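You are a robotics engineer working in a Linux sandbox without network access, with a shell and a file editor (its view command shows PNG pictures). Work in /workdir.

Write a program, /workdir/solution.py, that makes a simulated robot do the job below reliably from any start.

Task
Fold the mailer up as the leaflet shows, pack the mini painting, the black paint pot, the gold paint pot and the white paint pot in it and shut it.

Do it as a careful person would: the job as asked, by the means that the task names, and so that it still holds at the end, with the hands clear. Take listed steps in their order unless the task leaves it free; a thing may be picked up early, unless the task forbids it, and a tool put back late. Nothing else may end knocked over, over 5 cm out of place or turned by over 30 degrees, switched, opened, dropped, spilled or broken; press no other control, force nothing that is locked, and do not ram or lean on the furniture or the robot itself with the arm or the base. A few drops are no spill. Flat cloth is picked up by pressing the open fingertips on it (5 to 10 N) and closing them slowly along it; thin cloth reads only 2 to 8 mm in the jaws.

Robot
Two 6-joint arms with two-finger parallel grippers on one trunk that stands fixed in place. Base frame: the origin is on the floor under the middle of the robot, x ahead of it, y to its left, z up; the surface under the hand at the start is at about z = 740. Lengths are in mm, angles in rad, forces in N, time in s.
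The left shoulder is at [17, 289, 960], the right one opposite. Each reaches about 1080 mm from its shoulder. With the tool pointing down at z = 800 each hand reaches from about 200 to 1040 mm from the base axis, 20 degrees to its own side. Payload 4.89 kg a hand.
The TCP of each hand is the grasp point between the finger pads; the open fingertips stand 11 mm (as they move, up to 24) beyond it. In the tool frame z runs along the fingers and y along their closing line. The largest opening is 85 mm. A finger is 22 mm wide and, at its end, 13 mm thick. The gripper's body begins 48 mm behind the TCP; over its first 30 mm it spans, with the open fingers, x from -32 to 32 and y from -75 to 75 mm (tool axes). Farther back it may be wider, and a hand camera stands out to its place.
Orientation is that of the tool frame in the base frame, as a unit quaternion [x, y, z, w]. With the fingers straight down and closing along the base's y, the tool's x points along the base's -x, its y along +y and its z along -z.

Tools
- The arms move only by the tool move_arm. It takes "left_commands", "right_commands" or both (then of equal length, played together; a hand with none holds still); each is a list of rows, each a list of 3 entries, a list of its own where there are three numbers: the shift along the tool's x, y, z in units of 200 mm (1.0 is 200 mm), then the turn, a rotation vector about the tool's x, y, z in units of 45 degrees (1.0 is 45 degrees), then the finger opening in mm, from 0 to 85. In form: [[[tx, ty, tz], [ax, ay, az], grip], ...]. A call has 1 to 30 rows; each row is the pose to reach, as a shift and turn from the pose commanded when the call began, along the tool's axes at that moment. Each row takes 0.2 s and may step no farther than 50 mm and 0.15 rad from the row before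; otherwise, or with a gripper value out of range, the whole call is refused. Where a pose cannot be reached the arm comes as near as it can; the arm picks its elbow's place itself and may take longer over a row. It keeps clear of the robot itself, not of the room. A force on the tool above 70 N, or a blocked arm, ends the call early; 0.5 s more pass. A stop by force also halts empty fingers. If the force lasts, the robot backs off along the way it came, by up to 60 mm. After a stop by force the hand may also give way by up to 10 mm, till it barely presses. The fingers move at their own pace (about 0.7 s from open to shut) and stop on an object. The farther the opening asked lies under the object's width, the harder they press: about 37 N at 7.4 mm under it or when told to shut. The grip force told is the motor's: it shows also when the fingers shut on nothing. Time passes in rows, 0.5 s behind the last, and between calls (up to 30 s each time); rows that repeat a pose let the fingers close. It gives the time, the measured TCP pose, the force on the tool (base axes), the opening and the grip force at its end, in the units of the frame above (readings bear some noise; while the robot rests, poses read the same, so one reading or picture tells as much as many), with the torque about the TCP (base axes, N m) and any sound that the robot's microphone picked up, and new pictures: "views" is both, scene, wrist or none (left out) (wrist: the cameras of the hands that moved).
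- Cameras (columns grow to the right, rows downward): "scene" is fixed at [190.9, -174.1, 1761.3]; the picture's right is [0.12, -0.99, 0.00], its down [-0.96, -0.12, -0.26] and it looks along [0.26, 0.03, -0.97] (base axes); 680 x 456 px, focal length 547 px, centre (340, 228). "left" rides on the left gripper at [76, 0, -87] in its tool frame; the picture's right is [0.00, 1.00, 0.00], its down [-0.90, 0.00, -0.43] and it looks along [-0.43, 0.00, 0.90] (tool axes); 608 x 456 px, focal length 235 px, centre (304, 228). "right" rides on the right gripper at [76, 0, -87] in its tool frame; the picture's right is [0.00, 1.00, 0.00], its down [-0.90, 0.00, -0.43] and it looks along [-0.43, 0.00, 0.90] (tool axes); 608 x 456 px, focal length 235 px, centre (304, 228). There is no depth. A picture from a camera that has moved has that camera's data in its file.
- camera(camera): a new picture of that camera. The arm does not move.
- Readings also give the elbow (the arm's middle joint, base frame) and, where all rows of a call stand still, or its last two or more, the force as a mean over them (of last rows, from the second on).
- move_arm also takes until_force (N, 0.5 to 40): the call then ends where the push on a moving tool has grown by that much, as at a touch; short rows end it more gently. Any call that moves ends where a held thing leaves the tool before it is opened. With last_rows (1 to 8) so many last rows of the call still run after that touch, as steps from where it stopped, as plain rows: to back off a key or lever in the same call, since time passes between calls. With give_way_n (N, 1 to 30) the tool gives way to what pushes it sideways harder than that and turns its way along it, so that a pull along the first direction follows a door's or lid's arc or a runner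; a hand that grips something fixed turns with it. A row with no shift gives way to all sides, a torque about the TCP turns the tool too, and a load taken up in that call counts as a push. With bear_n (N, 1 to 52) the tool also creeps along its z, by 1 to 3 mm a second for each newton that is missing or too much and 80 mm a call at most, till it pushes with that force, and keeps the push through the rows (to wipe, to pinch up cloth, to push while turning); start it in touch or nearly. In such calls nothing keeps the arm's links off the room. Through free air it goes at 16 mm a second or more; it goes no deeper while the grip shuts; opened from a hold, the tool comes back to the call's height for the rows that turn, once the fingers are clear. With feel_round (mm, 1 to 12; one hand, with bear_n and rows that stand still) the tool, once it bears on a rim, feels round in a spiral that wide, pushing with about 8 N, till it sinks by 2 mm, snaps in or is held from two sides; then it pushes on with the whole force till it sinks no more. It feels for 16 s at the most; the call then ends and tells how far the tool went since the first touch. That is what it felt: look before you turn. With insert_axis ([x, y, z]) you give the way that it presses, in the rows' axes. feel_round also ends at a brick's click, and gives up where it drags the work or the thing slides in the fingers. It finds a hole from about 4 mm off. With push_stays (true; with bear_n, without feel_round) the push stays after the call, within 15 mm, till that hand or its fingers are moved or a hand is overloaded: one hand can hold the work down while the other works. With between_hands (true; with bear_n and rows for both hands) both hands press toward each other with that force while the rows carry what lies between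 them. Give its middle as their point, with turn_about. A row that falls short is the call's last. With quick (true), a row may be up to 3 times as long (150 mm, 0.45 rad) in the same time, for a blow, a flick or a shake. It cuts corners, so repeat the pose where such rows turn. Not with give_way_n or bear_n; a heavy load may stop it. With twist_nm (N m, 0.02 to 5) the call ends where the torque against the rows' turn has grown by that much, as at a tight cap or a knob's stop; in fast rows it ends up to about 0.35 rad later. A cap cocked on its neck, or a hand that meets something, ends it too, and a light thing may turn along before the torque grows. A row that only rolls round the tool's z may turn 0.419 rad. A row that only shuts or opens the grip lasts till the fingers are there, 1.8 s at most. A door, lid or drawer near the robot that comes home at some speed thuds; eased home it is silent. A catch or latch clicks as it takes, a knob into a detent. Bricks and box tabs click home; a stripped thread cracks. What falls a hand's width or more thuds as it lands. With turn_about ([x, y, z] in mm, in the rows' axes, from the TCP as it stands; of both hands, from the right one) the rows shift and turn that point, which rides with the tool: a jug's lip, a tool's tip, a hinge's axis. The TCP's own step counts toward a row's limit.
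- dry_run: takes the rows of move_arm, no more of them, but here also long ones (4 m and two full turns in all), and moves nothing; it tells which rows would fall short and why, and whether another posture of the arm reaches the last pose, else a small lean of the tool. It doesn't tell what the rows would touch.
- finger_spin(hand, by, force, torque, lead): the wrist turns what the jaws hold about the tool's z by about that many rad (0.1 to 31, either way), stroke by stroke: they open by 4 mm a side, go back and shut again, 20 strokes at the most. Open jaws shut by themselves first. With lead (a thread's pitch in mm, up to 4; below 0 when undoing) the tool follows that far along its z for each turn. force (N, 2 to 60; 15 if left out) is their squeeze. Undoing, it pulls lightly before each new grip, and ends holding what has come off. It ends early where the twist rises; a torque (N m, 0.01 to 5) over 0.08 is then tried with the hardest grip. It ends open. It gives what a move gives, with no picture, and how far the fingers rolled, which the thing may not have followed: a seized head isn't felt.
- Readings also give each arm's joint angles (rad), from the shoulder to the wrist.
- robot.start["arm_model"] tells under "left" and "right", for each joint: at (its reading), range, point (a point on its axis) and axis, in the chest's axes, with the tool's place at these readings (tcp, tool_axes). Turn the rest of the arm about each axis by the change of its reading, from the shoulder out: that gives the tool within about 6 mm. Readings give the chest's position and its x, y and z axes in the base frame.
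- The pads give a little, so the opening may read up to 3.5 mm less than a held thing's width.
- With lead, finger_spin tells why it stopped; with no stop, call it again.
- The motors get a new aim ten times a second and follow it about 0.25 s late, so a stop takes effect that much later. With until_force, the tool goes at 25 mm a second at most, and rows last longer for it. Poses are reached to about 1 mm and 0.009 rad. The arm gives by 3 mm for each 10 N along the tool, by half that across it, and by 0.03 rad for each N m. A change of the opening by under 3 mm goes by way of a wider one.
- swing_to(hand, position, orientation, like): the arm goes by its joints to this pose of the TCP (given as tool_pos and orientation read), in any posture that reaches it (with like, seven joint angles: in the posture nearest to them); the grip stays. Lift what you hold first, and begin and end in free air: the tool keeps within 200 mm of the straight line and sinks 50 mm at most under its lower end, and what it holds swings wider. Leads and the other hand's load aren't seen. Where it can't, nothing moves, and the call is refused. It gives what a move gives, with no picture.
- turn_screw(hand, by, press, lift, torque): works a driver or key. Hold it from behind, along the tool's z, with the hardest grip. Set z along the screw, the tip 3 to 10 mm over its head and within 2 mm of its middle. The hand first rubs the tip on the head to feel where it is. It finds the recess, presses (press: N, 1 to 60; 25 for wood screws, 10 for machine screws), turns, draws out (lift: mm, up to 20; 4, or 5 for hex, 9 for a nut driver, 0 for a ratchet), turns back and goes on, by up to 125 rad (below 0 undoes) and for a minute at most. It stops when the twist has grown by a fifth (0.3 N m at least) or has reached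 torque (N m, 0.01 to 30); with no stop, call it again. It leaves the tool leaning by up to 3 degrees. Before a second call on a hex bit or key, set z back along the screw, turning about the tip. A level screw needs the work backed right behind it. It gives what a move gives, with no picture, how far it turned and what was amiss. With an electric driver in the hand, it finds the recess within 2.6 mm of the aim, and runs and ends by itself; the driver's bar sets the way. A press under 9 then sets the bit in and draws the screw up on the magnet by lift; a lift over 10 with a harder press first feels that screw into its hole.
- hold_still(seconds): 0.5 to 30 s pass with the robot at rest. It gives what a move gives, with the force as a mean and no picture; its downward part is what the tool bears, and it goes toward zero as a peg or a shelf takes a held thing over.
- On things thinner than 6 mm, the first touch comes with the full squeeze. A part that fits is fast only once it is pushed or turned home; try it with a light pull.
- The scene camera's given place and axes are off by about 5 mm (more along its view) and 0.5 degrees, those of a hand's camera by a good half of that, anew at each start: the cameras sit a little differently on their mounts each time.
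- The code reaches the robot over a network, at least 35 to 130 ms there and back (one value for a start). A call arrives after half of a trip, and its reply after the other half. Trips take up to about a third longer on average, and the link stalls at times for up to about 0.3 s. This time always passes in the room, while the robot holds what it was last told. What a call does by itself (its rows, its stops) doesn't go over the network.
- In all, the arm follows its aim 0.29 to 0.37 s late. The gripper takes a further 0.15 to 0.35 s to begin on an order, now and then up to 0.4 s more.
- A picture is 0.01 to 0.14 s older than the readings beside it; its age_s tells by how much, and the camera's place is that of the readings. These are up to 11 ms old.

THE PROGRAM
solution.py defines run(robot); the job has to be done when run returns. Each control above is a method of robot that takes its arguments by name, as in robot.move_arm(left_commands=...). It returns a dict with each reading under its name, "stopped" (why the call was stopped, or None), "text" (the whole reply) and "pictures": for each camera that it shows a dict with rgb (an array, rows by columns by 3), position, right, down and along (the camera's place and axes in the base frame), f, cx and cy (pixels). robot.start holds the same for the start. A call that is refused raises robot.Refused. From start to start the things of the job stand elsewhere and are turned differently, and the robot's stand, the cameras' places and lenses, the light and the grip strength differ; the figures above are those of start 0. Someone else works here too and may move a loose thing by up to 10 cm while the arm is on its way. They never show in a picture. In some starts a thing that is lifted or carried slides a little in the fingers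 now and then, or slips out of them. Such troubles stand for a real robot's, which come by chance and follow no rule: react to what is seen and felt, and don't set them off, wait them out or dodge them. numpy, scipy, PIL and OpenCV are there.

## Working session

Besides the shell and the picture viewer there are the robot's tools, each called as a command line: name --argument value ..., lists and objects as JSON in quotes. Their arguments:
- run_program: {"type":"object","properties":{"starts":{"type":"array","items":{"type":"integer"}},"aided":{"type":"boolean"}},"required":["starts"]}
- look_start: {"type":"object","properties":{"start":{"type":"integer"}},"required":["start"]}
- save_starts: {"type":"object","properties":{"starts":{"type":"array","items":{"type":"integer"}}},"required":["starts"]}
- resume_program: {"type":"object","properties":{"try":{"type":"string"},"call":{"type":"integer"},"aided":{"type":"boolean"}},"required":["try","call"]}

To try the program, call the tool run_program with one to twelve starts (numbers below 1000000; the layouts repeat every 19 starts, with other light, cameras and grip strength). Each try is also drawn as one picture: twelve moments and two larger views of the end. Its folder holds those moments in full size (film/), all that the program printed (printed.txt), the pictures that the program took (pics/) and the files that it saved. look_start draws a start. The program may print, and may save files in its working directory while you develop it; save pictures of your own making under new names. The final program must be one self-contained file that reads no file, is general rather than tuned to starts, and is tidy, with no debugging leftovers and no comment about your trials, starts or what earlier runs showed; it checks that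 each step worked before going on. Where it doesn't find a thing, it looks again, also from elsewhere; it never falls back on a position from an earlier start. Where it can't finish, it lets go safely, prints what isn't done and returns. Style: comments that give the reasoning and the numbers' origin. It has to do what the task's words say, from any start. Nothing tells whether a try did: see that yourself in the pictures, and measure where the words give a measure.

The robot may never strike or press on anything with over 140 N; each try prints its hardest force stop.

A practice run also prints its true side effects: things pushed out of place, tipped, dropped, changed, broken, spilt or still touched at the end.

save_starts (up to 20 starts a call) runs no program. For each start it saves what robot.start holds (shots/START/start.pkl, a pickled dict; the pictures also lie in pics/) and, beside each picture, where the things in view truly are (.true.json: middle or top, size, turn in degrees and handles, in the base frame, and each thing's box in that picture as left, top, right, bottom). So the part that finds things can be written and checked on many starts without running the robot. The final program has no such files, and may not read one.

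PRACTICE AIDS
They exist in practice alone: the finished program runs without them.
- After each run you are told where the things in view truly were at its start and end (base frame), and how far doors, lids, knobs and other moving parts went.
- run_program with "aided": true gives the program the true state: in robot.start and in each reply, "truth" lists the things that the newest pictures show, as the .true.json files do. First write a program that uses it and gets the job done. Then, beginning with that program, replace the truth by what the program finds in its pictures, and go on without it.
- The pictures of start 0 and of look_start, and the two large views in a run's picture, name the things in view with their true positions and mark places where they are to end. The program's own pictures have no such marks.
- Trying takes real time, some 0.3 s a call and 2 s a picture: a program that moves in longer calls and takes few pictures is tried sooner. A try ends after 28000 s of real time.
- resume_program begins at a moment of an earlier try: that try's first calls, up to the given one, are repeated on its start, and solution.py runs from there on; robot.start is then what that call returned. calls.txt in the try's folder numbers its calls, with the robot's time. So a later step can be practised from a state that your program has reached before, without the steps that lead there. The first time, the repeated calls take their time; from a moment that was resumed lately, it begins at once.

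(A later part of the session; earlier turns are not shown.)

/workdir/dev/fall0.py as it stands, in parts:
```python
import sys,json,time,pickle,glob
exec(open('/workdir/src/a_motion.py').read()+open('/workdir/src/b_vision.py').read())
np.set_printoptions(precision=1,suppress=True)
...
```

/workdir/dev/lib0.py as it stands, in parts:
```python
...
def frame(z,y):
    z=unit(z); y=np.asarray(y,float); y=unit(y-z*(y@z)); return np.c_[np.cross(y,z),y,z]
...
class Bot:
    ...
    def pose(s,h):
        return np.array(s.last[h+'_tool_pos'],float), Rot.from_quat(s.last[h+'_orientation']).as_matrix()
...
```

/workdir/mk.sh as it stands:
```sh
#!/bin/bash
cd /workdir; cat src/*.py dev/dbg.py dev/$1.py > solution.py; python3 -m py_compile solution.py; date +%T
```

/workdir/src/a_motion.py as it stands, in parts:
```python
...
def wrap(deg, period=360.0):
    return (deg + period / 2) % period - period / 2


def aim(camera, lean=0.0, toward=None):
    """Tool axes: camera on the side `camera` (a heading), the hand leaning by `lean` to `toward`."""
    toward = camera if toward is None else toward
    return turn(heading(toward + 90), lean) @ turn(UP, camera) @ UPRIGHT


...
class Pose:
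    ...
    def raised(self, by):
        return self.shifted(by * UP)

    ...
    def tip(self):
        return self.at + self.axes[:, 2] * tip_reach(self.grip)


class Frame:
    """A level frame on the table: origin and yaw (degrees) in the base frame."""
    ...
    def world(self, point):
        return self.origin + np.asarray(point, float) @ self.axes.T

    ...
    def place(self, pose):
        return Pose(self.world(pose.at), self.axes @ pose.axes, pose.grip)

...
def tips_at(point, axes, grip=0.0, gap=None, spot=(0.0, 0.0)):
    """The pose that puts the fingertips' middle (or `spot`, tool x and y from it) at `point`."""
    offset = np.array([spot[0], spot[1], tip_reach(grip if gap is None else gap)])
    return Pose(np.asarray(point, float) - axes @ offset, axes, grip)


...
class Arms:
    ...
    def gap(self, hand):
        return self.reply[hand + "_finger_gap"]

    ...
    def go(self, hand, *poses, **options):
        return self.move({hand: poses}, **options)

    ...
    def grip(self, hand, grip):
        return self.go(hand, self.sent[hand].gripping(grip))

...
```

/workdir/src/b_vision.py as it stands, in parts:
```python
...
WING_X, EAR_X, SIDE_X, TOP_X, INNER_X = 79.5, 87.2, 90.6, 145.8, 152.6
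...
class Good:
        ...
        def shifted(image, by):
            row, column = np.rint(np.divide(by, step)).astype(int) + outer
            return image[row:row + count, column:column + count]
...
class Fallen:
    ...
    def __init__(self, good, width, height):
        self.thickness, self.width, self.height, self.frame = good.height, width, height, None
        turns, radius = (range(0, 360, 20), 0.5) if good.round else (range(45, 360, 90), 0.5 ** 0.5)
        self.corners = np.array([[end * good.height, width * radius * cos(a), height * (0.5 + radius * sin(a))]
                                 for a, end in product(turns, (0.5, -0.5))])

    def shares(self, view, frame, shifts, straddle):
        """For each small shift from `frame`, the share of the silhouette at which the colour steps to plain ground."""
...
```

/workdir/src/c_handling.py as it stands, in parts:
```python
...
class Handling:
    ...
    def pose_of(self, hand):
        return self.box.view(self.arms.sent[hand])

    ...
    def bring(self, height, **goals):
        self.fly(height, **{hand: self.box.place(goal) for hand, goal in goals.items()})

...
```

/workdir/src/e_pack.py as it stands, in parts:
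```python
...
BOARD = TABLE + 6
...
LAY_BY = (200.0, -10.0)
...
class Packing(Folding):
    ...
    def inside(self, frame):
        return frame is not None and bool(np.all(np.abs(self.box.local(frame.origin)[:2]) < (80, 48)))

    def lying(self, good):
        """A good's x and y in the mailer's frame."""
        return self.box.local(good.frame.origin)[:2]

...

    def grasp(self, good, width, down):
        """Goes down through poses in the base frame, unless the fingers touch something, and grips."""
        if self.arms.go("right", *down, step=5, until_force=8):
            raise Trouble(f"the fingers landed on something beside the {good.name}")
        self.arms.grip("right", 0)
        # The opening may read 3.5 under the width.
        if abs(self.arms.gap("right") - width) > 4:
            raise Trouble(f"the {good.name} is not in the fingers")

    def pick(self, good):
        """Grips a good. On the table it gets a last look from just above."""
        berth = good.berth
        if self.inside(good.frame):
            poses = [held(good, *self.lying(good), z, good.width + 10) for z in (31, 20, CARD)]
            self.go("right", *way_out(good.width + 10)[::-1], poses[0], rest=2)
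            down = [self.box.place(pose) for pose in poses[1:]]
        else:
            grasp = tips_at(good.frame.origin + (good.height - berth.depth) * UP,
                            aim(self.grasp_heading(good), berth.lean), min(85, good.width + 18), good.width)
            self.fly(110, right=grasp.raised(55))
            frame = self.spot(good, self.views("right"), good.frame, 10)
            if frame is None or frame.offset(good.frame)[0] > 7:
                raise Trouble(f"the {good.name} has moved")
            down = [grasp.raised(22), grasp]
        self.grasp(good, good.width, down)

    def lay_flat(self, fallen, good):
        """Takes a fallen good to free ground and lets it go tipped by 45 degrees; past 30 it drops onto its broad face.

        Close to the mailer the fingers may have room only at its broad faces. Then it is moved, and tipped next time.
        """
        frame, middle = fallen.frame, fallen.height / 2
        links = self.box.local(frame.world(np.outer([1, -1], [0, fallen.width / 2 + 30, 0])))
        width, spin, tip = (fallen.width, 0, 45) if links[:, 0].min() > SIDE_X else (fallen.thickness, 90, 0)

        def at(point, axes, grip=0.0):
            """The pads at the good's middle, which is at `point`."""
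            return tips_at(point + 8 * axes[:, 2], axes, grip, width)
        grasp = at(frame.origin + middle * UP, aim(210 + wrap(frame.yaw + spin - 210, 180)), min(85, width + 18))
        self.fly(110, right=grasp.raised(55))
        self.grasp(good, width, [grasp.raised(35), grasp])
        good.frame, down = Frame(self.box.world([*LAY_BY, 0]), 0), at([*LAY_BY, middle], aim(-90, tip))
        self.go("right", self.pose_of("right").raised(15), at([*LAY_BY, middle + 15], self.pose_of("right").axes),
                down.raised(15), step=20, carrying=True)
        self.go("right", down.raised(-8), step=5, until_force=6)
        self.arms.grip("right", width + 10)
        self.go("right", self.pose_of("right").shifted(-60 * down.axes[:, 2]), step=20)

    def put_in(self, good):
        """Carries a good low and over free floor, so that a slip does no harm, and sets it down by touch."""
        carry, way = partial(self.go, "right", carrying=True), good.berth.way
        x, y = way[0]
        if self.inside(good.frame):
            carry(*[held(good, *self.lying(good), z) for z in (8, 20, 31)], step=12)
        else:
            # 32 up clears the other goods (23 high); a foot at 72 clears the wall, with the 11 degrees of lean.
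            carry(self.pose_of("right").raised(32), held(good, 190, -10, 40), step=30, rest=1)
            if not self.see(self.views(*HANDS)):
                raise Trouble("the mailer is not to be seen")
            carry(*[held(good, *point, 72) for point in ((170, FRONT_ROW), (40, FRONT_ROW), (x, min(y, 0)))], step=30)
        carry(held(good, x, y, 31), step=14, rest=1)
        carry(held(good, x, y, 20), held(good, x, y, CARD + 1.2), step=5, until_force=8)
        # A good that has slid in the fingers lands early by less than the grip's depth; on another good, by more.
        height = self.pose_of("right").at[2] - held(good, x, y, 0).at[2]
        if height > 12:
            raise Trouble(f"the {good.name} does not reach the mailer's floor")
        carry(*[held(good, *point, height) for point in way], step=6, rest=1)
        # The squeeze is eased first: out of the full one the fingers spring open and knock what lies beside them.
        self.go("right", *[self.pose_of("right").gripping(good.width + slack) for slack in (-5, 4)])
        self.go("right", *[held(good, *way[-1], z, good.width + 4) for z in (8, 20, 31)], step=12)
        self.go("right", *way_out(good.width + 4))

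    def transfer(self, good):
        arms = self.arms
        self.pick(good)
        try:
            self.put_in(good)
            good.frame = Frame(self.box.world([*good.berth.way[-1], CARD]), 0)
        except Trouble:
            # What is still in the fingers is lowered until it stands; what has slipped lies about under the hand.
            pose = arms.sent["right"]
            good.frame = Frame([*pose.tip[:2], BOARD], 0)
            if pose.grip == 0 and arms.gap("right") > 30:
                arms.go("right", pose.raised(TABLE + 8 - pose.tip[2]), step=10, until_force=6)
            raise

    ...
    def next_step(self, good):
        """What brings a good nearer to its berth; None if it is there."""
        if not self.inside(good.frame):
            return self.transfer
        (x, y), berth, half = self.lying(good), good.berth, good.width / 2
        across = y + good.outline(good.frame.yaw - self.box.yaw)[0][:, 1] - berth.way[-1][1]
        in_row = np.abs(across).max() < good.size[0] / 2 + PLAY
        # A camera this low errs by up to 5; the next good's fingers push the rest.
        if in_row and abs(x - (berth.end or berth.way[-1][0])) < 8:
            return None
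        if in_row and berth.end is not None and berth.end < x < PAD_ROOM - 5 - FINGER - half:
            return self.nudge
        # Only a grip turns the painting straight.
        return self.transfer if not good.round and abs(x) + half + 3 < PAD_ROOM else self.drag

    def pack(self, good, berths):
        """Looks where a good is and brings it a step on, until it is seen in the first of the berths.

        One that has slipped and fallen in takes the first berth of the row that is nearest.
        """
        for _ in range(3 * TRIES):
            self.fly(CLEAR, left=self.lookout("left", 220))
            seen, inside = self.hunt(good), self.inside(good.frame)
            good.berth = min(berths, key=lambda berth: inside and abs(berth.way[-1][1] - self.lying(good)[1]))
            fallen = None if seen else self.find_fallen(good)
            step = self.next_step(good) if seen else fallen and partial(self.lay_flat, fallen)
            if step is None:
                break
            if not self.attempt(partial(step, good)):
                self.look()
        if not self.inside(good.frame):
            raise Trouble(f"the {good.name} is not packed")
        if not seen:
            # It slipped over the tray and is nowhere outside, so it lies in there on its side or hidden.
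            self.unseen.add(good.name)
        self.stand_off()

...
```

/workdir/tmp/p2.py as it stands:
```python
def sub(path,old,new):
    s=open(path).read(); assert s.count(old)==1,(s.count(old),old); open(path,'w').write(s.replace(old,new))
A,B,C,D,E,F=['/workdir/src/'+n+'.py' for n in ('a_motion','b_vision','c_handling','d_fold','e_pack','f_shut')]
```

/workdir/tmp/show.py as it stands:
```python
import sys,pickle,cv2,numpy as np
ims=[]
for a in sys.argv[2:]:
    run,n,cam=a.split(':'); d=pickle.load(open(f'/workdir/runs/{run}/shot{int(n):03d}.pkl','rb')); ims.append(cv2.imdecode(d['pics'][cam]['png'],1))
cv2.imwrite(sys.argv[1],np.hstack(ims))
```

```bash
cd /workdir && cat dev/dbg.py dev/mkr.py dev/r1.py dev/s2.py dev/tf.sh; ls runs | tail -20; ls old
```

```text
# ---- development helpers
import os, json, time, sys, pickle
np.set_printoptions(precision=1, suppress=True, linewidth=200)
_log=open('log.txt','w')
def log(*a,**k):
    _log.write(' '.join(str(x) for x in a)+'\n'); _log.flush()
_print=print
def print(*a):
    log('  PRINT',*a); _print(*[str(x)[:150] for x in a])
SHORT={'front wall':'F','back wall':'B','lid':'Lid','tuck flap':'T','left front ear':'lfe','right front ear':'rfe','left back ear':'lbe','right back ear':'rbe','left outer wall':'lo','left wall top':'lt','left inner wall':'li','right outer wall':'ro','right wall top':'rt','right inner wall':'ri','left lid wing':'lw','right lid wing':'rw'}
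KEY={'front wall':'front','back wall':'back','lid':'lid','tuck flap':'flap'}
for _s,_n in ((1,'right'),(-1,'left')):
    for _a,_b in (('front ear','front ear'),('back ear','back ear'),('outer wall','outer'),('wall top','top'),('inner wall','inner'),('lid wing','wing')): KEY[_n+' '+_a]=(_b,_s)
START=int(os.getcwd().split('start')[-1]) if 'start' in os.getcwd() else -1
class Spy:
    def __init__(s,r):
        s.r=r; s.start=r.start; s.Refused=r.Refused; s.n=0; s.T={t['name']:t for t in r.start.get('truth',[])}; s.clock=r.start['clock']; s.job=None; s.last={}; s.shots=0; s.seen={}
    def __getattr__(s,k):
        f=getattr(s.r,k)
        def g(*a,**kw):
            rep=f(*a,**kw); s.n+=1; s.clock=rep.get('clock',s.clock)
            if 'truth' in rep: s.T={t['name']:t for t in rep['truth']}; s.seen.update(s.T)
            if rep.get('stopped'): log('   STOP',s.n,rep['stopped'][:100])
            for l in rep.get('text','').splitlines():
                if 'sound' in l or 'heard' in l or 'click' in l: log('   SOUND',s.n,l)
            return rep
        return g
def true_frame(T):
    m=T['mailer']; yaws=[m['yaw']]
    for k,d in (('front wall',180),('back wall',0),('left outer wall',90),('right outer wall',-90),('lid',0),('tuck flap',0)):
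        if 'mailer '+k in T:
            a=T['mailer '+k]['axis']; yaws.append(m['yaw']+wrap(np.degrees(np.arctan2(a[1],a[0]))-d-m['yaw'])); break
    return Frame([m['centre'][0],m['centre'][1],740.],np.mean(yaws))
def changed(spy):
    """true angles and place that changed since they were last logged"""
    T=spy.T; now={v:T['mailer '+k]['now'] for k,v in SHORT.items() if 'mailer '+k in T}; out=[]
        if abs(v-spy.last.get(k,0))>1.6: out.append(f"{k}={v:.0f}"); spy.last[k]=v
    for n,t in T.items():
        if n=='mailer' or 'paint' in n:
            p=np.array([*t['centre'],t['yaw'],t['tilt']])
            if np.abs(p-spy.last.get(n,1e3)).max()>1.1:
                spy.last[n]=p; q=p[:3] if n=='mailer' or spy.job.box is None else (true_frame(T) if 'mailer' in T else spy.job.box).local(p[:3])
                out.append(f"{n[:4]}@{q.round().astype(int)}{t['yaw']:.0f}t{t['tilt']}")
    return ' '.join(out)
def caller():
    f=sys._getframe(2)
    while f.f_code.co_name in ('go','move','bring','fly','grip','_move','<dictcomp>','<genexpr>','<listcomp>','see','_see'): f=f.f_back
    return f"{f.f_code.co_name}:{f.f_lineno}"
_arms_move=Arms.move
def _move(self,ways,*a,**k):
    try: return _arms_move(self,ways,*a,**k)
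    finally:
        spy=self.robot; X=spy.job.box or Frame([0,0,740],0); s=f"{spy.clock:.0f}s #{spy.n} {caller()} {changed(spy)}"
        for h in HANDS:
            F=X.axes.T@self.force(h); p=self.measured(h)
            if h in ways: s+=f" | {h[0]}{X.local(p.tip).round().astype(int)} g{self.gap(h):.1f}"+(f" F{F.round().astype(int)}" if np.abs(F).max()>1.6 else '')
        log(s)
Arms.move=_move
_settle0=Arms.settle
def _settle(self,h):
    was=h in self.adrift; e=self.measured(h).at-self.sent[h].at; _settle0(self,h)
    if was: log('   PIN',h,e,self.measured(h).at-self.sent[h].at,'REFUSED' if h in self.adrift else '')
    elif np.linalg.norm(e)>5.5: log('   OFF',h,e)
Arms.settle=_settle
_views0=Handling.views
def _views(self,*cams):
    spy=self.robot; spy.seen={}; V=_views0(self,*cams); spy.T=dict(spy.seen); spy.shots+=1; pics={}
    for v in V:
        p=dict(v.picture); p['png']=cv2.imencode('.png',np.asarray(p.pop('rgb'))[...,::-1])[1]; pics[v.camera]=p
    f=sys._getframe(1)
    pickle.dump(dict(tag=f.f_code.co_name+'<'+f.f_back.f_code.co_name,pics=pics,truth=spy.T,folds=dict(self.folds),box=self.box and (self.box.origin,self.box.yaw),mounts=dict(self.mounts),
                     hands={h:(self.arms.measured(h).at,self.arms.measured(h).axes,self.arms.gap(h)) for h in HANDS}),open(f'shot{spy.shots:03d}.pkl','wb'))
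    return V
Handling.views=_views
FALLBACK=False
_fit0=fit; _shares=[]
def fit(*a,**k):
    r=_fit0(*a,**k); _shares.append(round(float(r[1]),2)); return r
def compare(self,tag,ok,unsure=()):
    spy=self.robot; T=spy.T; s=f"  SEE {spy.shots} {tag} {ok} {_shares}"; _shares.clear()
    s+=' '+' '.join(f"{SHORT[k]}~{self.folds[v]:.0f}" for k,v in KEY.items() if v in unsure)
    if 'mailer' in T:
        X=true_frame(T); s+=f" err{(self.box.origin-X.origin)[:2]} {wrap(self.box.yaw-X.yaw):.1f}"; d,a=self.box.offset(X); bad=d>4.5 or a>2.5
        if bad and FALLBACK and ok: self.box=X
        for k,v in KEY.items():
            if 'mailer '+k in T:
                t=T['mailer '+k]['now']; e=abs(t-self.folds[v])
                if e>(5 if v in unsure else 9): s+=f" {SHORT[k]}:{self.folds[v]:.0f}/{t:.0f}"
                if e>8 and v in unsure:
                    bad=True
                    if FALLBACK: self.folds[v]=t
        if bad: s+=' WRONG'
    else: s+=f" at{self.box.origin[:2]} {self.box.yaw:.1f}"
    log(s,changed(spy))
_see0=Handling.see
def _see(self,views,unsure=(),*a,**k):
    ok=_see0(self,views,unsure,*a,**k); compare(self,caller()+'<'+sys._getframe(2).f_code.co_name,ok,unsure); return ok
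Handling.see=_see
_in0=Handling.in_place
def _in(self):
    ok=_in0(self); compare(self,'glance<'+sys._getframe(2).f_code.co_name,ok); return ok
Handling.in_place=_in
_cal0=Handling.calibrate
def _cal(self):
    log('  EDGE',self.edge,_shares); _cal0(self); compare(self,f"calibrated {[m.round(2).tolist() for m in self.mounts.values()]}",True)
Handling.calibrate=_cal
_spot0=Packing.spot
def _spot(self,good,views,near,far):
    f=_spot0(self,good,views,near,far); spy=self.robot; s=f"  SPOT {spy.shots} {good.name[:4]} {sys._getframe(1).f_code.co_name} "
    s+='none' if f is None else f"{self.box.local(f.origin)}"+('' if good.round else f" {wrap(f.yaw-self.box.yaw,180):.0f}")
    if good.name in spy.T and f is not None:
        t=spy.T[good.name]; e=f.origin-[*t['centre'][:2],t['foot_top_z'][0]]; s+=f" err{e}"+('' if good.round else f" {wrap(f.yaw-t['yaw'],180):.0f}")
        if np.abs(e).max()>(16 if far>200 else 4.5): s+=' WRONG'
    log(s,changed(spy)); return f
Packing.spot=_spot
_init0=Shutting.__init__
def _init(self,robot):
    spy=Spy(robot); spy.job=self; _init0(self,spy)
Shutting.__init__=_init
_attempt0=Handling.attempt
def _attempt(self,step):
    f=getattr(step,'func',step); a=[getattr(x,'name',x) for x in getattr(step,'args',()) if not isinstance(x,(Frame,Fallen))]
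    log('  STEP',f.__name__,*[str(x)[:4] for x in a]); return _attempt0(self,step)
Handling.attempt=_attempt
_match0=Good.match
def _match(self,view,frame,far,*a):
    r=_match0(self,view,frame,far,*a)
    if far!=4: log(f'   MERIT {self.name[:4]} {view.camera} {far} {r[0]:.2f}')
    return r
Good.match=_match
_ffind0=Fallen.find
def _ffind(self,views,places):
    r=_ffind0(self,views,places); log(f'   FMERIT {self.width}x{self.height} {r:.2f}'); return r
Fallen.find=_ffind
_ff0=Packing.find_fallen
def _ff(self,good):
    f=_ff0(self,good); spy=self.robot; s=f"  FALLEN {spy.shots} {good.name[:4]} "+('none' if f is None else f"{f.width}x{f.height} {self.box.local(f.frame.origin)} {wrap(f.frame.yaw-self.box.yaw,180):.0f}")
    if good.name in spy.T: t=spy.T[good.name]; s+=f" true{self.box.local(t['centre'])} {wrap(t['yaw']-self.box.yaw):.0f} t{t['tilt']}"
    log(s); return f
Packing.find_fallen=_ff
"""python3 dev/mkr.py run shot 'drops' -> dev/r1.py"""
import sys,pickle,re,numpy as np
run,n,drops=sys.argv[1],int(sys.argv[2]),sys.argv[3]
d=pickle.load(open(f'/workdir/runs/{run}/shot{n:03d}.pkl','rb')); edge=float(re.search(r'EDGE (\S+)',open(f'/workdir/runs/{run}/log.txt').read()).group(1))
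body=sys.argv[4] if len(sys.argv)>4 else 'job.look(); job.pack_all(); job.close()'
open('/workdir/dev/r1.py','w').write(f'''
DROPS={drops}
_put0=Packing.put_in
def _put(self,good):
    plan=DROPS.get(good.name[:4])
    if not plan or self.inside(good.frame): return _put0(self,good)
    p=plan.pop(0); self.go("right",self.pose_of("right").raised(32),step=30)
    if isinstance(p,list):
        x,y=p; self.go("right",held(good,190,-10,40),held(good,170,y,72),step=30); xs=[v for v in np.arange(x+90,x-61,-30) if v<170]
        self.go("right",*[held(good,v,y,72,0 if v>x else good.width+3) for v in xs],step=31)
    elif p!='lift':
        self.go("right",held(good,190,-10,40),step=30)
        if p[2]>45: self.go("right",held(good,170,-17,72),step=30)
        self.go("right",held(good,*p),step=30)
    self.arms.grip("right",good.width+10); self.arms.wait(1); self.arms.grip("right",0); log('  DROP',good.name[:4],p)
    raise Trouble("INJECTED DROP")
Packing.put_in=_put
def each(job,names):
    job.look(); job.overlook(job.goods); free=list(POT_BERTHS)
    for name in names:
        g=next(g for g in job.goods if g.name[:4]==name)
        try: job.pack(g,[PAINTING_BERTH] if name=='mini' else free)
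        except Trouble as t: print('FAILED',t); job.withdraw()
        if g.berth in free: free.remove(g.berth)
def run(robot):
    job=Shutting(robot); job.mounts={{k:np.array(v) for k,v in { {k:v.tolist() for k,v in d['mounts'].items()} }.items()}}
    job.box=Frame({d['box'][0].tolist()},{float(d['box'][1])}); job.folds={ {k:float(v) for k,v in d['folds'].items()} }; job.choose_places({edge})
    job.arms.clicks=2
    try:
        {body}; print("DONE")
    except (Trouble,robot.Refused) as t:
        job.withdraw(); print("Not done",t)
''')

DROPS={'blac':[(102,-17,72),[100,-17],(99,-17,72)],'gold':[(100,-17,72),[105,-17],(104,-17,72)],'whit':[(102,-17,72),[102,-17],(99,-17,72)]}
_put0=Packing.put_in
def _put(self,good):
    plan=DROPS.get(good.name[:4])
    if not plan or self.inside(good.frame): return _put0(self,good)
    p=plan.pop(0); self.go("right",self.pose_of("right").raised(32),step=30)
    if isinstance(p,list):
        x,y=p; self.go("right",held(good,190,-10,40),held(good,170,y,72),step=30); xs=[v for v in np.arange(x+90,x-61,-30) if v<170]
        self.go("right",*[held(good,v,y,72,0 if v>x else good.width+3) for v in xs],step=31)
    elif p!='lift':
        self.go("right",held(good,190,-10,40),step=30)
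        if p[2]>45: self.go("right",held(good,170,-17,72),step=30)
        self.go("right",held(good,*p),step=30)
    self.arms.grip("right",good.width+10); self.arms.wait(1); self.arms.grip("right",0); log('  DROP',good.name[:4],p)
    raise Trouble("INJECTED DROP")
Packing.put_in=_put
def each(job,names):
    job.look(); job.overlook(job.goods); free=list(POT_BERTHS)
    for name in names:
        g=next(g for g in job.goods if g.name[:4]==name)
        try: job.pack(g,[PAINTING_BERTH] if name=='mini' else free)
        except Trouble as t: print('FAILED',t); job.withdraw()
        if g.berth in free: free.remove(g.berth)
def run(robot):
    job=Shutting(robot); job.mounts={k:np.array(v) for k,v in {'left': [1.6883755133124405, -1.9107675722567485, 3.4275347562074447, 0.06453820256408872, 0.05637189250359923, -0.01799261846222459], 'right': [-1.297216475815526, 1.4994666483895613, -1.8437937208612447, -0.08781444200074212, -0.12177641816242607, -0.0363238961535966], 'scene': [0.0, 0.0, 0.0, 0.0, 0.0, 0.0]}.items()}
    job.box=Frame([503.6820664886843, 335.2172594908538, 740.0],-89.41147160799021); job.folds={'front': 89.0, 'back': 85.0, 'lid': 7.849957763256581, 'flap': 47.95558848317793, ('front ear', 1): 90.0, ('back ear', 1): 90.0, ('outer', 1): 90.0, ('top', 1): 90.0, ('inner', 1): 90.0, ('wing', 1): 1.7568792871665826, ('front ear', -1): 90.0, ('back ear', -1): 90.0, ('outer', -1): 89.02665536548925, ('top', -1): 90.02228462626627, ('inner', -1): 90.0, ('wing', -1): 1.9159476823624912}; job.choose_places(305.40356961221636)
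    job.arms.clicks=2
    try:
        each(job,['whit','blac','gold']); print("DONE")
    except (Trouble,robot.Refused) as t:
        job.withdraw(); print("Not done",t)

#!/bin/bash
d=$(ls -d /workdir/runs/${1:-}* | tail -1); grep -E "STEP|PRINT|DROP|FALLEN|FMERIT|lay_flat:|grasp:.*F\[|SPOT.*(close_up|look_in) \[" $d/log.txt | grep -v -E "INJECTED|fold_wing" | sed 's/stopped in row/row/; s/; the commanded.*//' | cut -c1-${2:-140}
059_start130
059_start131
059_start132
059_start133
059_start134
059_start135
060_start136
060_start137
060_start138
060_start139
060_start140
060_start141
060_start142
060_start143
060_start144
060_start145
060_start146
060_start147
061_start109
062_start109
dbg.py
final_060.py
src1
src2
src3
src4
src5
src6
```

```bash
cd /workdir && cp -r src old/src7 && cat > tmp/e1.py <<'EOF'
exec(open('/workdir/tmp/p2.py').read())
P='/workdir/src/e_pack.py'
s=open(P).read()
a=s.index('    def lay_flat(self, fallen, good):'); b=s.index('    def put_in(self, good):')
s=s[:a]+'''    def hemmed_in(self, thing):
        """Whether it lies within 40 of the side wall, where an upright hand would meet the wall or the wing."""
        return self.lying(thing)[0] - thing.width / 2 < SIDE_X + 40

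    def fetch(self, good, fallen=None):
        """Takes a good that has fallen beside the mailer to the lay-by, with the hand leaning away under the wing.

        Near the wall the fingers have to close along it, however the good lies. One that is on its side and gripped
        across its width is let go tipped back by 45 degrees; past 30 it drops onto its broad face.
        """
        thing = fallen or good
        spin = thing.frame.yaw - self.box.yaw
        camera = np.clip(wrap(spin, 90), -20, 20) if self.hemmed_in(thing) else wrap(spin + 45, 180) - 45

        def at(x, y, axes, grip=0.0):
            """The pads at its middle, or as low as the table lets them."""
            return tips_at([x, y, max(15, thing.height / 2)] + 8 * axes[:, 2], axes, grip, good.size[0])
        grasp = at(*self.lying(thing), aim(camera, 33), min(85, thing.width + 20))
        self.bring(110, right=grasp.shifted(-70 * grasp.axes[:, 2]))
        self.grasp(good, [self.box.place(grasp)], good.height, 80)
        gap, good.frame = self.arms.gap("right"), Frame(self.box.world([*LAY_BY, 0]), 0)
        down = at(*LAY_BY, aim(0, 33 - 45 * (min(gap, thing.height) > 30)))
        lifted = [self.pose_of("right").shifted([10, 0, 15]), at(*LAY_BY, grasp.axes).raised(15), down.raised(15)]
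        self.go("right", *lifted, step=20, carrying=True)
        self.go("right", down.raised(-15), step=5, until_force=6)
        self.arms.grip("right", min(85, gap + 10))
        self.go("right", self.pose_of("right").shifted(-60 * down.axes[:, 2]), step=20)

'''+s[b:]
open(P,'w').write(s)
sub(P,'''    def grasp(self, good, width, down):
        """Goes down through poses in the base frame, unless the fingers touch something, and grips."""''','''    def grasp(self, good, down, least, most):
        """Goes down through poses in the base frame, unless the fingers touch something, and grips a width."""''')
sub(P,'''        if abs(self.arms.gap("right") - width) > 4:''','''        if not least - 4 < self.arms.gap("right") < most + 4:''')
sub(P,'''        self.grasp(good, good.width, down)''','''        self.grasp(good, down, good.width, good.width)''')
sub(P,'''        if not self.inside(good.frame):
            return self.transfer
''','''        if not self.inside(good.frame):
            return self.fetch if self.hemmed_in(good) else self.transfer
''')
sub(P,'''fallen and partial(self.lay_flat, fallen)''','''fallen and partial(self.fetch, fallen=fallen)''')
sub(P,'''            good.frame = Frame([*pose.tip[:2], BOARD], 0)
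''','''            good.frame = Frame([*pose.tip[:2], BOARD], 0)
            # It may have landed on its face, and the painting's back is plain white.
            good.shares.pop("warm", None)
''')
B='/workdir/src/b_vision.py'
sub(B,'''        self.thickness, self.width, self.height, self.frame = good.height, width, height, None''','''        self.width, self.height, self.frame = width, height, None''')
EOF
python3 tmp/e1.py && sed -i 's/lay_flat:/fetch:/' dev/tf.sh && python3 dev/mkr.py 050_start109 23 "{'mini':[(112,-17,72),(104,-17,72)],'blac':[(102,-17,72),[100,-17]],'gold':[(100,-17,72),[105,-17]],'whit':[(102,-17,72),[102,-17]]}" "each(job,['mini','whit','blac','gold']); job.look(); job.close()" && ./mk.sh r1
```

```text
20:04:15
```

resume_program --try "050_start109" --call 195 --aided true

```text
start 109: the program ran to its end; ended at 1433 s after 586 calls; force stops 0; side effects: none; picture: runs/063_start109/film.png
truly, at the start (base frame, mm): mailer middle [460.0, 235.0, 741.0], turned -98.0 degrees; mini painting middle [484.0, -221.0, 754.0], turned -65.0 degrees; mailer inside top [464.0, 234.0, 743.0], turned -98.0 degrees; black paint pot middle [394.0, -153.0, 758.0], turned -77.0 degrees; gold paint pot middle [467.0, -126.0, 758.0], turned -68.0 degrees; white paint pot middle [540.0, -98.0, 758.0], turned -59.0 degrees; mailer leaflet middle [774.0, -95.0, 873.0], turned -88.0 degrees; mailer left lid wing middle [630.0, 310.0, 741.0], turned to 0.0 degrees (shut 90.0, open 0.0); mailer tuck flap middle [688.0, 201.0, 741.0], turned to -0.0 degrees (shut 90.0, open 0.0); mailer lid middle [615.0, 212.0, 741.0], turned to -0.0 degrees (shut 90.0, open 0.0); small goods board middle [487.0, -172.0, 743.0], turned -69.0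 degrees; mailer left back ear middle [553.0, 332.0, 741.0], turned to 0.0 degrees (shut 90.0, open 0.0); mailer back wall middle [538.0, 223.0, 741.0], turned to -0.0 degrees (shut 90.0, open 0.0); mailer right lid wing middle [601.0, 114.0, 741.0], turned to 0.0 degrees (shut 90.0, open 0.0); mailer left outer wall middle [477.0, 352.0, 741.0], turned to -0.0 degrees (shut 90.0, open 0.0); mailer left wall top middle [482.0, 383.0, 741.0], turned to -0.0 degrees (shut 90.0, open 0.0)
truly, at the end (base frame, mm): mailer right wall top middle [513.0, 256.0, 797.0], turned to 87.5 degrees (shut 90.0, open 0.0); mailer left wall top middle [512.0, 432.0, 797.0], turned to 81.8 degrees (shut 90.0, open 0.0); mailer right lid wing middle [514.0, 265.0, 774.0], turned to 91.3 degrees (shut 90.0, open 0.0); mailer left lid wing middle [513.0, 423.0, 774.0], turned to 91.4 degrees (shut 90.0, open 0.0); mailer right outer wall middle [513.0, 253.0, 769.0], turned to 89.5 degrees (shut 90.0, open 0.0); mailer left outer wall middle [512.0, 435.0, 769.0], turned to 89.5 degrees (shut 90.0, open 0.0); mailer left inner wall middle [512.0, 428.0, 771.0], turned to 97.4 degrees (shut 90.0, open 0.0); mailer right inner wall middle [513.0, 260.0, 770.0], turned to 91.8 degrees (shut 90.0, open 0.0); mailer lid middle [513.0, 344.0, 794.0], turned to 91.3 degrees (shut 90.0, open 0.0); mailer front wall middle [461.0, 344.0, 769.0], turned to 89.0 degrees (shut 90.0, open 0.0); mailer tuck flap middle [464.0, 344.0, 768.0], turned to 88.3 degrees (shut 90.0, open 0.0); mailer back wall middle [564.0, 344.0, 769.0], turned to 91.4 degrees (shut 90.0, open 0.0); small goods board middle [487.0, -172.0, 743.0], turned -69.0 degrees; mailer leaflet middle [774.0, -95.0, 873.0], turned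 -88.0 degrees
truly, parts that move: mailer left lid wing turns from 90 (shut) to 0 (open) degrees: 0 at the start, 0 to 157.1 on the way, 91.4 at the end; mailer tuck flap turns from 90 (shut) to 0 (open) degrees: -0 at the start, -0 to 117.3 on the way, 88.3 at the end; mailer lid turns from 90 (shut) to 0 (open) degrees: -0 at the start, -0 to 91.3 on the way, 91.3 at the end; mailer left back ear turns from 90 (shut) to 0 (open) degrees: 0 at the start, 0 to 89.4 on the way, 89.4 at the end; mailer back wall turns from 90 (shut) to 0 (open) degrees: -0 at the start, -0 to 91.4 on the way, 91.4 at the end; mailer right lid wing turns from 90 (shut) to 0 (open) degrees: 0 at the start, 0 to 156.1 on the way, 91.3 at the end; mailer left outer wall turns from 90 (shut) to 0 (open) degrees: -0 at the start, -0 to 89.5 on the way, 89.5 at the end; mailer left wall top turns from 90 (shut) to 0 (open) degrees: -0 at the start, -0 to 81.8 on the way, 81.8 at the end
Setback: INJECTED DROP.
Setback: INJECTED DROP.
Setback: INJECTED DROP.
Setback: INJECTED DROP.
Setback: INJECTED DROP.
Setback: INJECTED DROP.
Setback: INJECTED DROP.
Setback: INJECTED DROP.
DONE
```

```bash
cd /workdir && bash dev/tf.sh 063 170
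```

```text
  SPOT 4 mini close_up [558.6 -29.6   6. ] 25 err[0.4 0.5 0. ] 0 
  STEP transfer mini
  DROP mini (112, -17, 72)
   FMERIT 70x50 0.61
   FMERIT 50x70 0.69
  FALLEN 17 mini 50x70 [116.5 -16.6   0. ] -4 true[110.9 -15.2  36. ] 87 t69
  STEP fetch mini
535s #62 fetch:1437  | r[152 -19  93] g70.4
544s #65 fetch:1442 mini@[194  -9  48]1t26 | r[202 -10  42] g50.0
546s #66 fetch:1443 mini@[194 -10  23]1t26 | r[202 -11  18] g50.0
547s #67 fetch:1444 mini@[191 -10   8]1t0 | r[201 -11  20] g60.1
548s #68 fetch:1445  | r[189 -10  79] g60.1
  SPOT 18 mini close_up [193.  -10.5   0. ] 90 err[ 0.3 -1.1  0. ] -1 
  STEP transfer mini
  DROP mini (104, -17, 72)
  SPOT 21 mini close_up [176.  -18.4   0. ] -87 err[ 1.4 -0.6  0. ] 1 
  STEP transfer mini
  SPOT 24 mini look_in [ -8.1 -18.5   2.8] -89 err[ 0.4 -0.2 -0.2] 1 
  STEP nudge mini
  SPOT 25 mini look_in [-30.6 -18.9   2.8] -89 err[ 0.9  0.3 -0.2] 1 
  SPOT 26 whit close_up [436.9  29.8   6. ] err[1.4 0.  0. ] 
  STEP transfer whit
  DROP whit (102, -17, 72)
  SPOT 35 whit close_up [245.5   9.9   0. ] err[ 1.4 -0.5  0. ] 
  STEP transfer whit
  DROP whit [102, -17]
  SPOT 44 whit close_up [118.  -17.4   0. ] err[ 2.4 -3.5  6. ] WRONG 
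  STEP fetch whit
756s #193 fetch:1437  | r[154 -16  70] g60.4
764s #196 fetch:1442 whit@[196 -10  35]-55t34 | r[195 -10  24] g38.7
766s #197 fetch:1443 whit@[196  -9  20]-55t34 | r[195 -10   9] g38.7
768s #198 fetch:1444 whit@[196 -14  12]-38t0 | r[196 -10  10] g48.7
769s #199 fetch:1445  | r[228  -9  60] g48.7
  SPOT 45 whit close_up [196.5 -13.    0. ] err[ 1.6 -0.   0. ] 
  STEP transfer whit
  SPOT 48 whit look_in [-20.5  28.    2.8] err[ 0.8  0.7 -0.2] 
  STEP nudge whit
  SPOT 49 whit look_in [-40.   28.5   2.8] err[ 0.1  0.2 -0.2] 
  SPOT 50 blac close_up [ 498.3 -113.6    6. ] err[ 1.4 -1.   0. ] 
  STEP transfer blac
  DROP blac (102, -17, 72)
  SPOT 59 blac close_up [261.8   4.2   0. ] err[ 0.9 -0.5  0. ] 
  STEP transfer blac
  DROP blac [100, -17]
   FMERIT 40x40 0.95
  FALLEN 70 blac 40x40 [143.5 -32.5   0. ] 72 true[143.4 -32.6  20. ] -24 t87
  STEP fetch blac
960s #311 fetch:1437  | r[178 -43  76] g60.2
967s #314 fetch:1442 blac@[201  -8  34]-90t90 | r[195  -9  27] g23.9
969s #315 fetch:1443 blac@[200  -9  20]-90t90 | r[194  -9  12] g23.9
970s #316 fetch:1444 blac@[193  -7  20]-94t87 | r[195  -9  13] g34.6
971s #317 fetch:1445  | r[228 -11  64] g34.6
   FMERIT 40x40 0.98
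  FALLEN 81 blac 40x40 [193.5  -8.5   0. ] 86 true[193.2  -7.7  20. ] -4 t87
  STEP fetch blac
1028s #351 fetch:1437  | r[193 -45  73] g60.5
1037s #354 fetch:1442 blac@[200  -9  34]-36t42 | r[201 -10  27] g39.7
1039s #355 fetch:1443 blac@[200  -9  21]-36t42 | r[201 -10  13] g39.7
1040s #356 fetch:1444 blac@[180 -16  12]-52t0 | r[201 -10  15] g50.3
1042s #357 fetch:1445  | r[189 -10  74] g50.3
  SPOT 82 blac close_up [181.  -15.5   0. ] err[ 0.2 -0.8  0. ] 
  STEP transfer blac
  SPOT 85 blac look_in [19.5 30.   2.8] err[ 1.6 -0.3 -0.2] 
  SPOT 86 gold close_up [469.2 -41.7   6. ] err[ 0.9 -1.   0. ] 
  STEP transfer gold
  DROP gold (100, -17, 72)
   FMERIT 40x40 0.86
  FALLEN 99 gold 40x40 [218.  -60.5   0. ] 22 true[218.4 -61.4  20. ] -77 t87
  STEP fetch gold
1165s #431 fetch:1437  | r[251 -45  74] g59.8
1174s #434 fetch:1442 gold@[200  -8  35]-112t132 | r[202  -9  28] g39.1
1175s #435 fetch:1443 gold@[199  -9  21]-110t135 | r[201 -11  14] g39.1
1177s #436 fetch:1444 gold@[190 -11  12]-101t180 | r[201 -11  16] g49.1
1178s #437 fetch:1445  | r[189 -10  75] g49.1
  SPOT 100 gold close_up [190.5 -10.5   0. ] err[ 1.9 -0.1  0. ] 
  STEP transfer gold
  DROP gold [105, -17]
  SPOT 107 gold close_up [115.7  25.    0. ] err[1.4 0.  0. ] 
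  STEP fetch gold
1240s #473 fetch:1437  | r[150  25  70] g60.2
1247s #476 fetch:1442 gold@[198  -8  26]-104t180 | r[195 -10  23] g38.9
1249s #477 fetch:1443 gold@[198  -8  12]-104t180 | r[195 -10   8] g38.9
1250s #478 fetch:1444  | r[196 -10   9] g48.6
1252s #479 fetch:1445  | r[229 -11  61] g48.6
  SPOT 108 gold close_up [198.5  -8.    0. ] 
  STEP transfer gold
  SPOT 111 gold look_in [ 38.5 -18.5   2.8] err[ 1.3 -0.6 -0.2] 
  STEP shut
  PRINT DONE
```

```bash
cd /workdir && python3 tmp/show.py tmp/a.png 063_start109:17:right 063_start109:70:right 063_start109:44:right 063_start109:111:right; python3 dev/mkr.py 050_start109 23 "{'mini':[[88,-17]],'blac':[(78,-17,72)],'gold':[[88,-17]],'whit':[(72,-17,72)]}" "each(job,['mini','blac','gold','whit']); job.look_in(job.goods[0]); job.stand_off(); job.look(); job.close()" && ./mk.sh r1
```

```text
20:19:03
```

View /workdir/tmp/a.png

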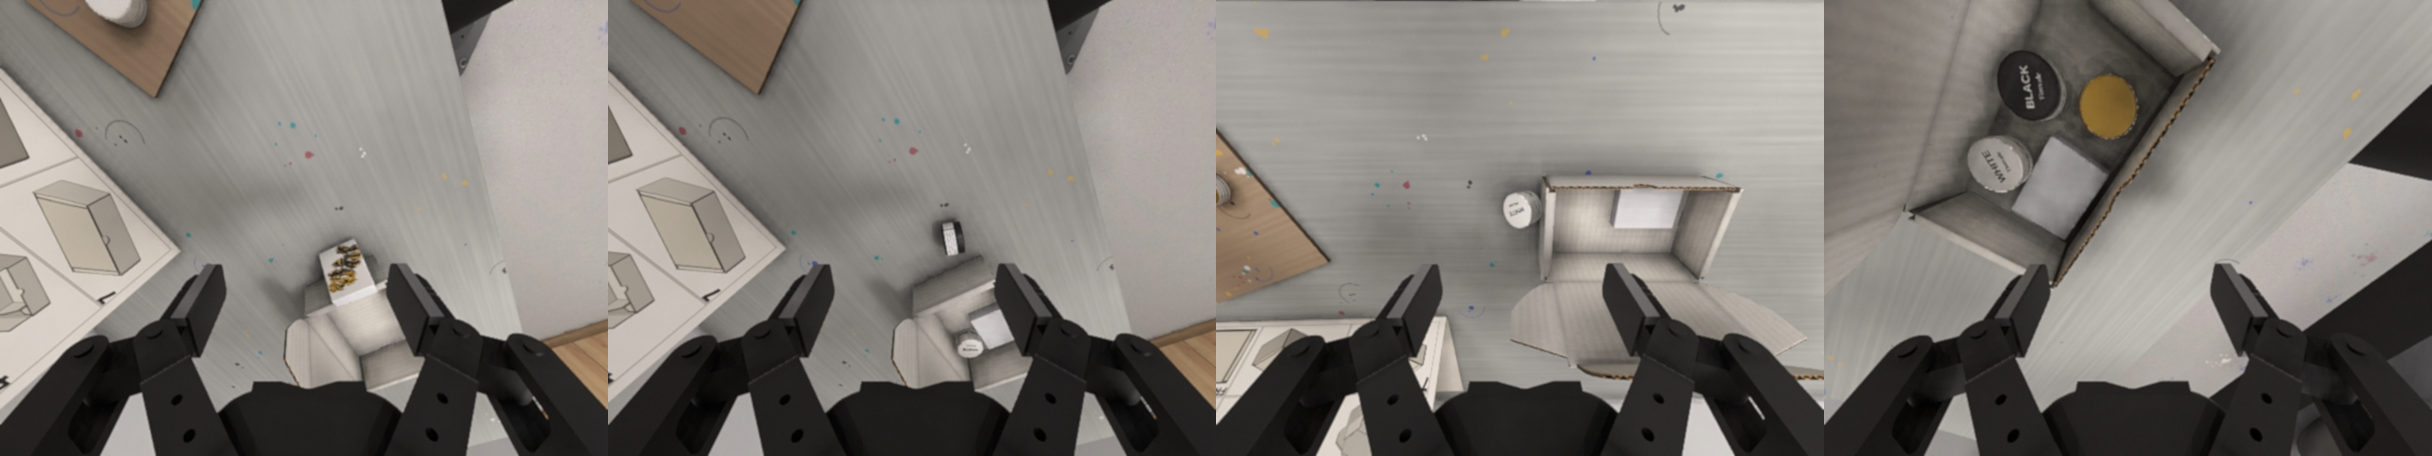

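resume_program --try "050_start109" --call 195 --aided true

```text
start 109: the program ran to its end; ended at 1098 s after 385 calls; force stops 0; side effects: none; picture: runs/064_start109/film.png
truly, at the start (base frame, mm): mailer middle [460.0, 235.0, 741.0], turned -98.0 degrees; mini painting middle [484.0, -221.0, 754.0], turned -65.0 degrees; mailer inside top [464.0, 234.0, 743.0], turned -98.0 degrees; black paint pot middle [394.0, -153.0, 758.0], turned -77.0 degrees; gold paint pot middle [467.0, -126.0, 758.0], turned -68.0 degrees; white paint pot middle [540.0, -98.0, 758.0], turned -59.0 degrees; mailer leaflet middle [774.0, -95.0, 873.0], turned -88.0 degrees; mailer left lid wing middle [630.0, 310.0, 741.0], turned to 0.0 degrees (shut 90.0, open 0.0); mailer tuck flap middle [688.0, 201.0, 741.0], turned to -0.0 degrees (shut 90.0, open 0.0); mailer lid middle [615.0, 212.0, 741.0], turned to -0.0 degrees (shut 90.0, open 0.0); small goods board middle [487.0, -172.0, 743.0], turned -69.0 degrees; mailer left back ear middle [553.0, 332.0, 741.0], turned to 0.0 degrees (shut 90.0, open 0.0); mailer back wall middle [538.0, 223.0, 741.0], turned to -0.0 degrees (shut 90.0, open 0.0); mailer right lid wing middle [601.0, 114.0, 741.0], turned to 0.0 degrees (shut 90.0, open 0.0); mailer left outer wall middle [477.0, 352.0, 741.0], turned to -0.0 degrees (shut 90.0, open 0.0); mailer left wall top middle [482.0, 383.0, 741.0], turned to -0.0 degrees (shut 90.0, open 0.0)
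truly, at the end (base frame, mm): mailer middle [506.0, 346.0, 741.0], turned -87.0 degrees; mini painting middle [487.0, 378.0, 751.0], turned 2.0 degrees; mailer inside top [510.0, 346.0, 743.0], turned -87.0 degrees; black paint pot middle [488.0, 308.0, 755.0], turned 88.0 degrees; white paint pot middle [524.0, 278.0, 763.0], turned 8.0 degrees; mailer left lid wing middle [505.0, 425.0, 825.0], turned to 91.7 degrees (shut 90.0, open 0.0); mailer right lid wing middle [514.0, 266.0, 825.0], turned to 88.8 degrees (shut 90.0, open 0.0); mailer tuck flap middle [473.0, 344.0, 871.0], turned to 66.9 degrees (shut 90.0, open 0.0); mailer left wall top middle [501.0, 433.0, 797.0], turned to 81.8 degrees (shut 90.0, open 0.0); mailer right wall top middle [511.0, 258.0, 797.0], turned to 87.9 degrees (shut 90.0, open 0.0); mailer lid middle [526.0, 347.0, 837.0], turned to 35.3 degrees (shut 90.0, open 0.0); mailer left outer wall middle [501.0, 437.0, 769.0], turned to 89.5 degrees (shut 90.0, open 0.0); mailer left inner wall middle [501.0, 430.0, 771.0], turned to 97.3 degrees (shut 90.0, open 0.0); mailer right outer wall middle [511.0, 255.0, 769.0], turned to 89.5 degrees (shut 90.0, open 0.0); mailer front wall middle [454.0, 343.0, 769.0], turned to 89.0 degrees (shut 90.0, open 0.0); mailer back wall middle [557.0, 349.0, 769.0], turned to 91.4 degrees (shut 90.0, open 0.0)
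truly, parts that move: mailer left lid wing turns from 90 (shut) to 0 (open) degrees: 0 at the start, 0 to 156.6 on the way, 91.7 at the end; mailer tuck flap turns from 90 (shut) to 0 (open) degrees: -0 at the start, -0 to 118.9 on the way, 66.9 at the end; mailer lid turns from 90 (shut) to 0 (open) degrees: -0 at the start, -0 to 60.7 on the way, 35.3 at the end; mailer left back ear turns from 90 (shut) to 0 (open) degrees: 0 at the start, 0 to 89.4 on the way, 89.4 at the end; mailer back wall turns from 90 (shut) to 0 (open) degrees: -0 at the start, -0 to 91.4 on the way, 91.4 at the end; mailer right lid wing turns from 90 (shut) to 0 (open) degrees: 0 at the start, 0 to 155.4 on the way, 88.8 at the end; mailer left outer wall turns from 90 (shut) to 0 (open) degrees: -0 at the start, -0 to 89.5 on the way, 89.5 at the end; mailer left wall top turns from 90 (shut) to 0 (open) degrees: -0 at the start, -0 to 81.8 on the way, 81.8 at the end
Setback: INJECTED DROP.
Setback: INJECTED DROP.
Setback: INJECTED DROP.
Setback: INJECTED DROP.
Setback: the flap did not go in.
Setback: the flap did not go in.
Setback: the flap did not go in.
Not done the lid does not stay shut
```

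```bash
cd /workdir && bash dev/tf.sh 064 170; grep -E "tuck_flap" runs/064_start109/log.txt | head -24 | cut -c1-200; ls runs/064_start109/*.pkl | wc -l
```

```text
  SPOT 4 mini close_up [558.6 -29.5   6. ] 25 err[0.4 0.5 0. ] 0 
  STEP transfer mini
  DROP mini [88, -17]
   FMERIT 70x50 0.61
   FMERIT 50x70 0.64
  FALLEN 15 mini 50x70 [115.6 -16.1   0. ] -0 true[110.8 -18.4  36. ] 90 t68
  STEP fetch mini
528s #54 fetch:1437  | r[153 -15  91] g70.1
537s #57 fetch:1442 mini@[197  -9  47]0t23 | r[204 -10  43] g49.9
539s #58 fetch:1443 mini@[196  -9  22]0t23 | r[203 -10  18] g49.9
540s #59 fetch:1444 mini@[194  -9   8]1t0 | r[202 -10  19] g59.8
542s #60 fetch:1445  | r[190  -9  78] g59.8
  SPOT 16 mini close_up [194.5 -10.    0. ] 90 err[-0.  -0.6  0. ] -1 
  STEP transfer mini
  SPOT 19 mini look_in [ -7.6 -16.4   2.8] 90 err[ 0.2 -0.8 -0.2] 0 
  STEP nudge mini
  SPOT 20 mini look_in [-30.6 -15.8   2.8] -88 err[ 0.8 -0.5 -0.2] 2 
  SPOT 21 blac close_up [ 492.3 -117.4    6. ] err[ 1.4 -1.   0. ] 
  STEP transfer blac
  DROP blac (78, -17, 72)
  SPOT 24 blac look_in [ 37.9 -11.8   2.8] err[ 1.1 -1.2 -0.2] 
  STEP drag blac
  SPOT 26 blac look_in [ 36.4 -18.7   2.8] err[ 2.   0.7 -0.2] 
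  SPOT 27 gold close_up [465.4 -44.5   6. ] err[ 0.9 -0.5  0. ] 
  STEP transfer gold
  DROP gold [88, -17]
  SPOT 34 gold close_up [183.3 -13.3   0. ] err[1.9 0.  0. ] 
  STEP transfer gold
  SPOT 37 gold look_in [-20.4  27.6   2.8] err[ 1.2  0.9 -0.2] 
  STEP nudge gold
  SPOT 38 gold look_in [-39.3  28.3   2.8] err[ 1.  -0.2 -0.2] 
  SPOT 39 whit close_up [439.6  27.3   6. ] err[0.9 0.  0. ] 
  STEP transfer whit
  DROP whit (72, -17, 72)
   FMERIT 40x40 0.32
  FALLEN 50 whit none true[70.3  8.6 22. ] 90 t88
  SPOT 51 mini look_in [-32.2 -18.2   2.8] 88 err[ 0.3  0.2 -0.2] 0 
  STEP shut
  PRINT Setback: the flap did not go in.
  STEP shut
  PRINT Setback: the flap did not go in.
  STEP shut
  PRINT Setback: the flap did not go in.
  PRINT Not done the lid does not stay shut
  SEE 57 glance<tuck_flap True [0.82]  err[1.4 0.1] -0.0 
947s #281 tuck_flap:1629  | r[ 95 -12  75] g50.7
953s #284 tuck_flap:1632  | l[-10  23 154] g85.1
956s #285 tuck_flap:1633 Lid=51 | l[-10 -54 125] g85.1 F[-1  2  3]
958s #286 tuck_flap:1634  | l[ -9 -39 117] g56.4 F[0 0 2]
959s #287 tuck_flap:1636 blac@[ 37 -20  15]86t180 | l[-10 -38 111] g56.4
960s #288 tuck_flap:1636 T=53 | l[-10 -36 105] g56.4
962s #289 tuck_flap:1636 T=67 | l[-10 -33  99] g56.9
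963s #290 tuck_flap:1636 T=81 | l[-10 -28  93] g56.9 F[-1 -2  2]
965s #291 tuck_flap:1636 T=97 | l[-10 -20  87] g57.4 F[ 1 -3  3]
966s #292 tuck_flap:1636 T=107 | l[ -9 -13  85] g58.9 F[-2 -3  7]
967s #293 tuck_flap:1636 T=119 | l[-10  -7  82] g59.9 F[2 0 6]
968s #294 tuck_flap:1638 Lid=55 | l[-10 -10  78] g59.5 F[ 0 -1  5]
970s #295 tuck_flap:1638 Lid=58 T=116 | l[-10 -12  75] g59.5 F[0 1 9]
971s #296 tuck_flap:1638  | l[-10 -13  75] g60.2 F[ 4  3 16]
973s #297 tuck_flap:1638 T=113 | l[-10 -13  75] g61.2 F[ 4  8 19]
974s #298 tuck_flap:1638  | l[-10 -12  75] g62.9 F[ 1 14 22]
976s #299 tuck_flap:1639 T=72 | l[-10 -25  77] g85.0 F[ 0 11 28]
977s #300 tuck_flap:1640 whit@[69 11 22]3t86 | l[-10 -23  77] g84.6 F[ 3 14 33]
978s #301 tuck_flap:1641 T=66 rw=89 | l[-10 -28  81] g86.2 F[-2  7 18]
980s #302 tuck_flap:1642 B=91 Lid=34 | l[ -8 -33 154] g85.1
982s #304 tuck_flap:1643  | r[ 95 -13  99] g50.3
  SEE 60 glance<tuck_flap True [0.88]  err[ 0.4 -0.2] -0.1 
1000s #317 tuck_flap:1629  | r[ 96 -12  71] g50.2
65
```

```bash
cd /workdir && grep -E "SPOT (3[9]|4[0-9]|5[01])|SEE (4[0-9]|5[01])" runs/064_start109/log.txt | cut -c1-150; python3 tmp/show.py tmp/a.png 064_start109:42:right 064_start109:43:right 064_start109:44:right 064_start109:43:left
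```

```text
  SPOT 39 whit close_up [439.6  27.3   6. ] err[0.9 0.  0. ] 
  SPOT 40 whit pick [440.1  27.8   6. ] err[ 1.4 -0.5  0. ] 
  SEE 41 look:822<pack True [0.91]  err[ 0.9 -0.2] 0.2 
  SEE 42 look_in:1356<hunt True [0.86]  err[0.9 0.1] 0.1 
  SPOT 42 whit look_in none 
  SEE 43 look_in:1356<hunt True [0.81]  err[0.8 0.3] 0.1 
  SPOT 43 whit look_in none 
  SEE 44 look_in:1356<hunt True [0.92]  err[0.7 0.2] 0.3 
  SPOT 44 whit look_in none 
  SPOT 45 whit overlook none 
  SPOT 45 whit overlook none 
  SPOT 46 whit overlook none 
  SPOT 46 whit overlook none 
  SPOT 47 whit overlook none 
  SPOT 47 whit overlook none 
  SPOT 48 whit overlook none 
  SPOT 48 whit overlook none 
  SEE 51 look_in:1356<run True [0.87]  err[0.8 0.2] 0.2 
  SPOT 51 mini look_in [-32.2 -18.2   2.8] 88 err[ 0.3  0.2 -0.2] 0 
```

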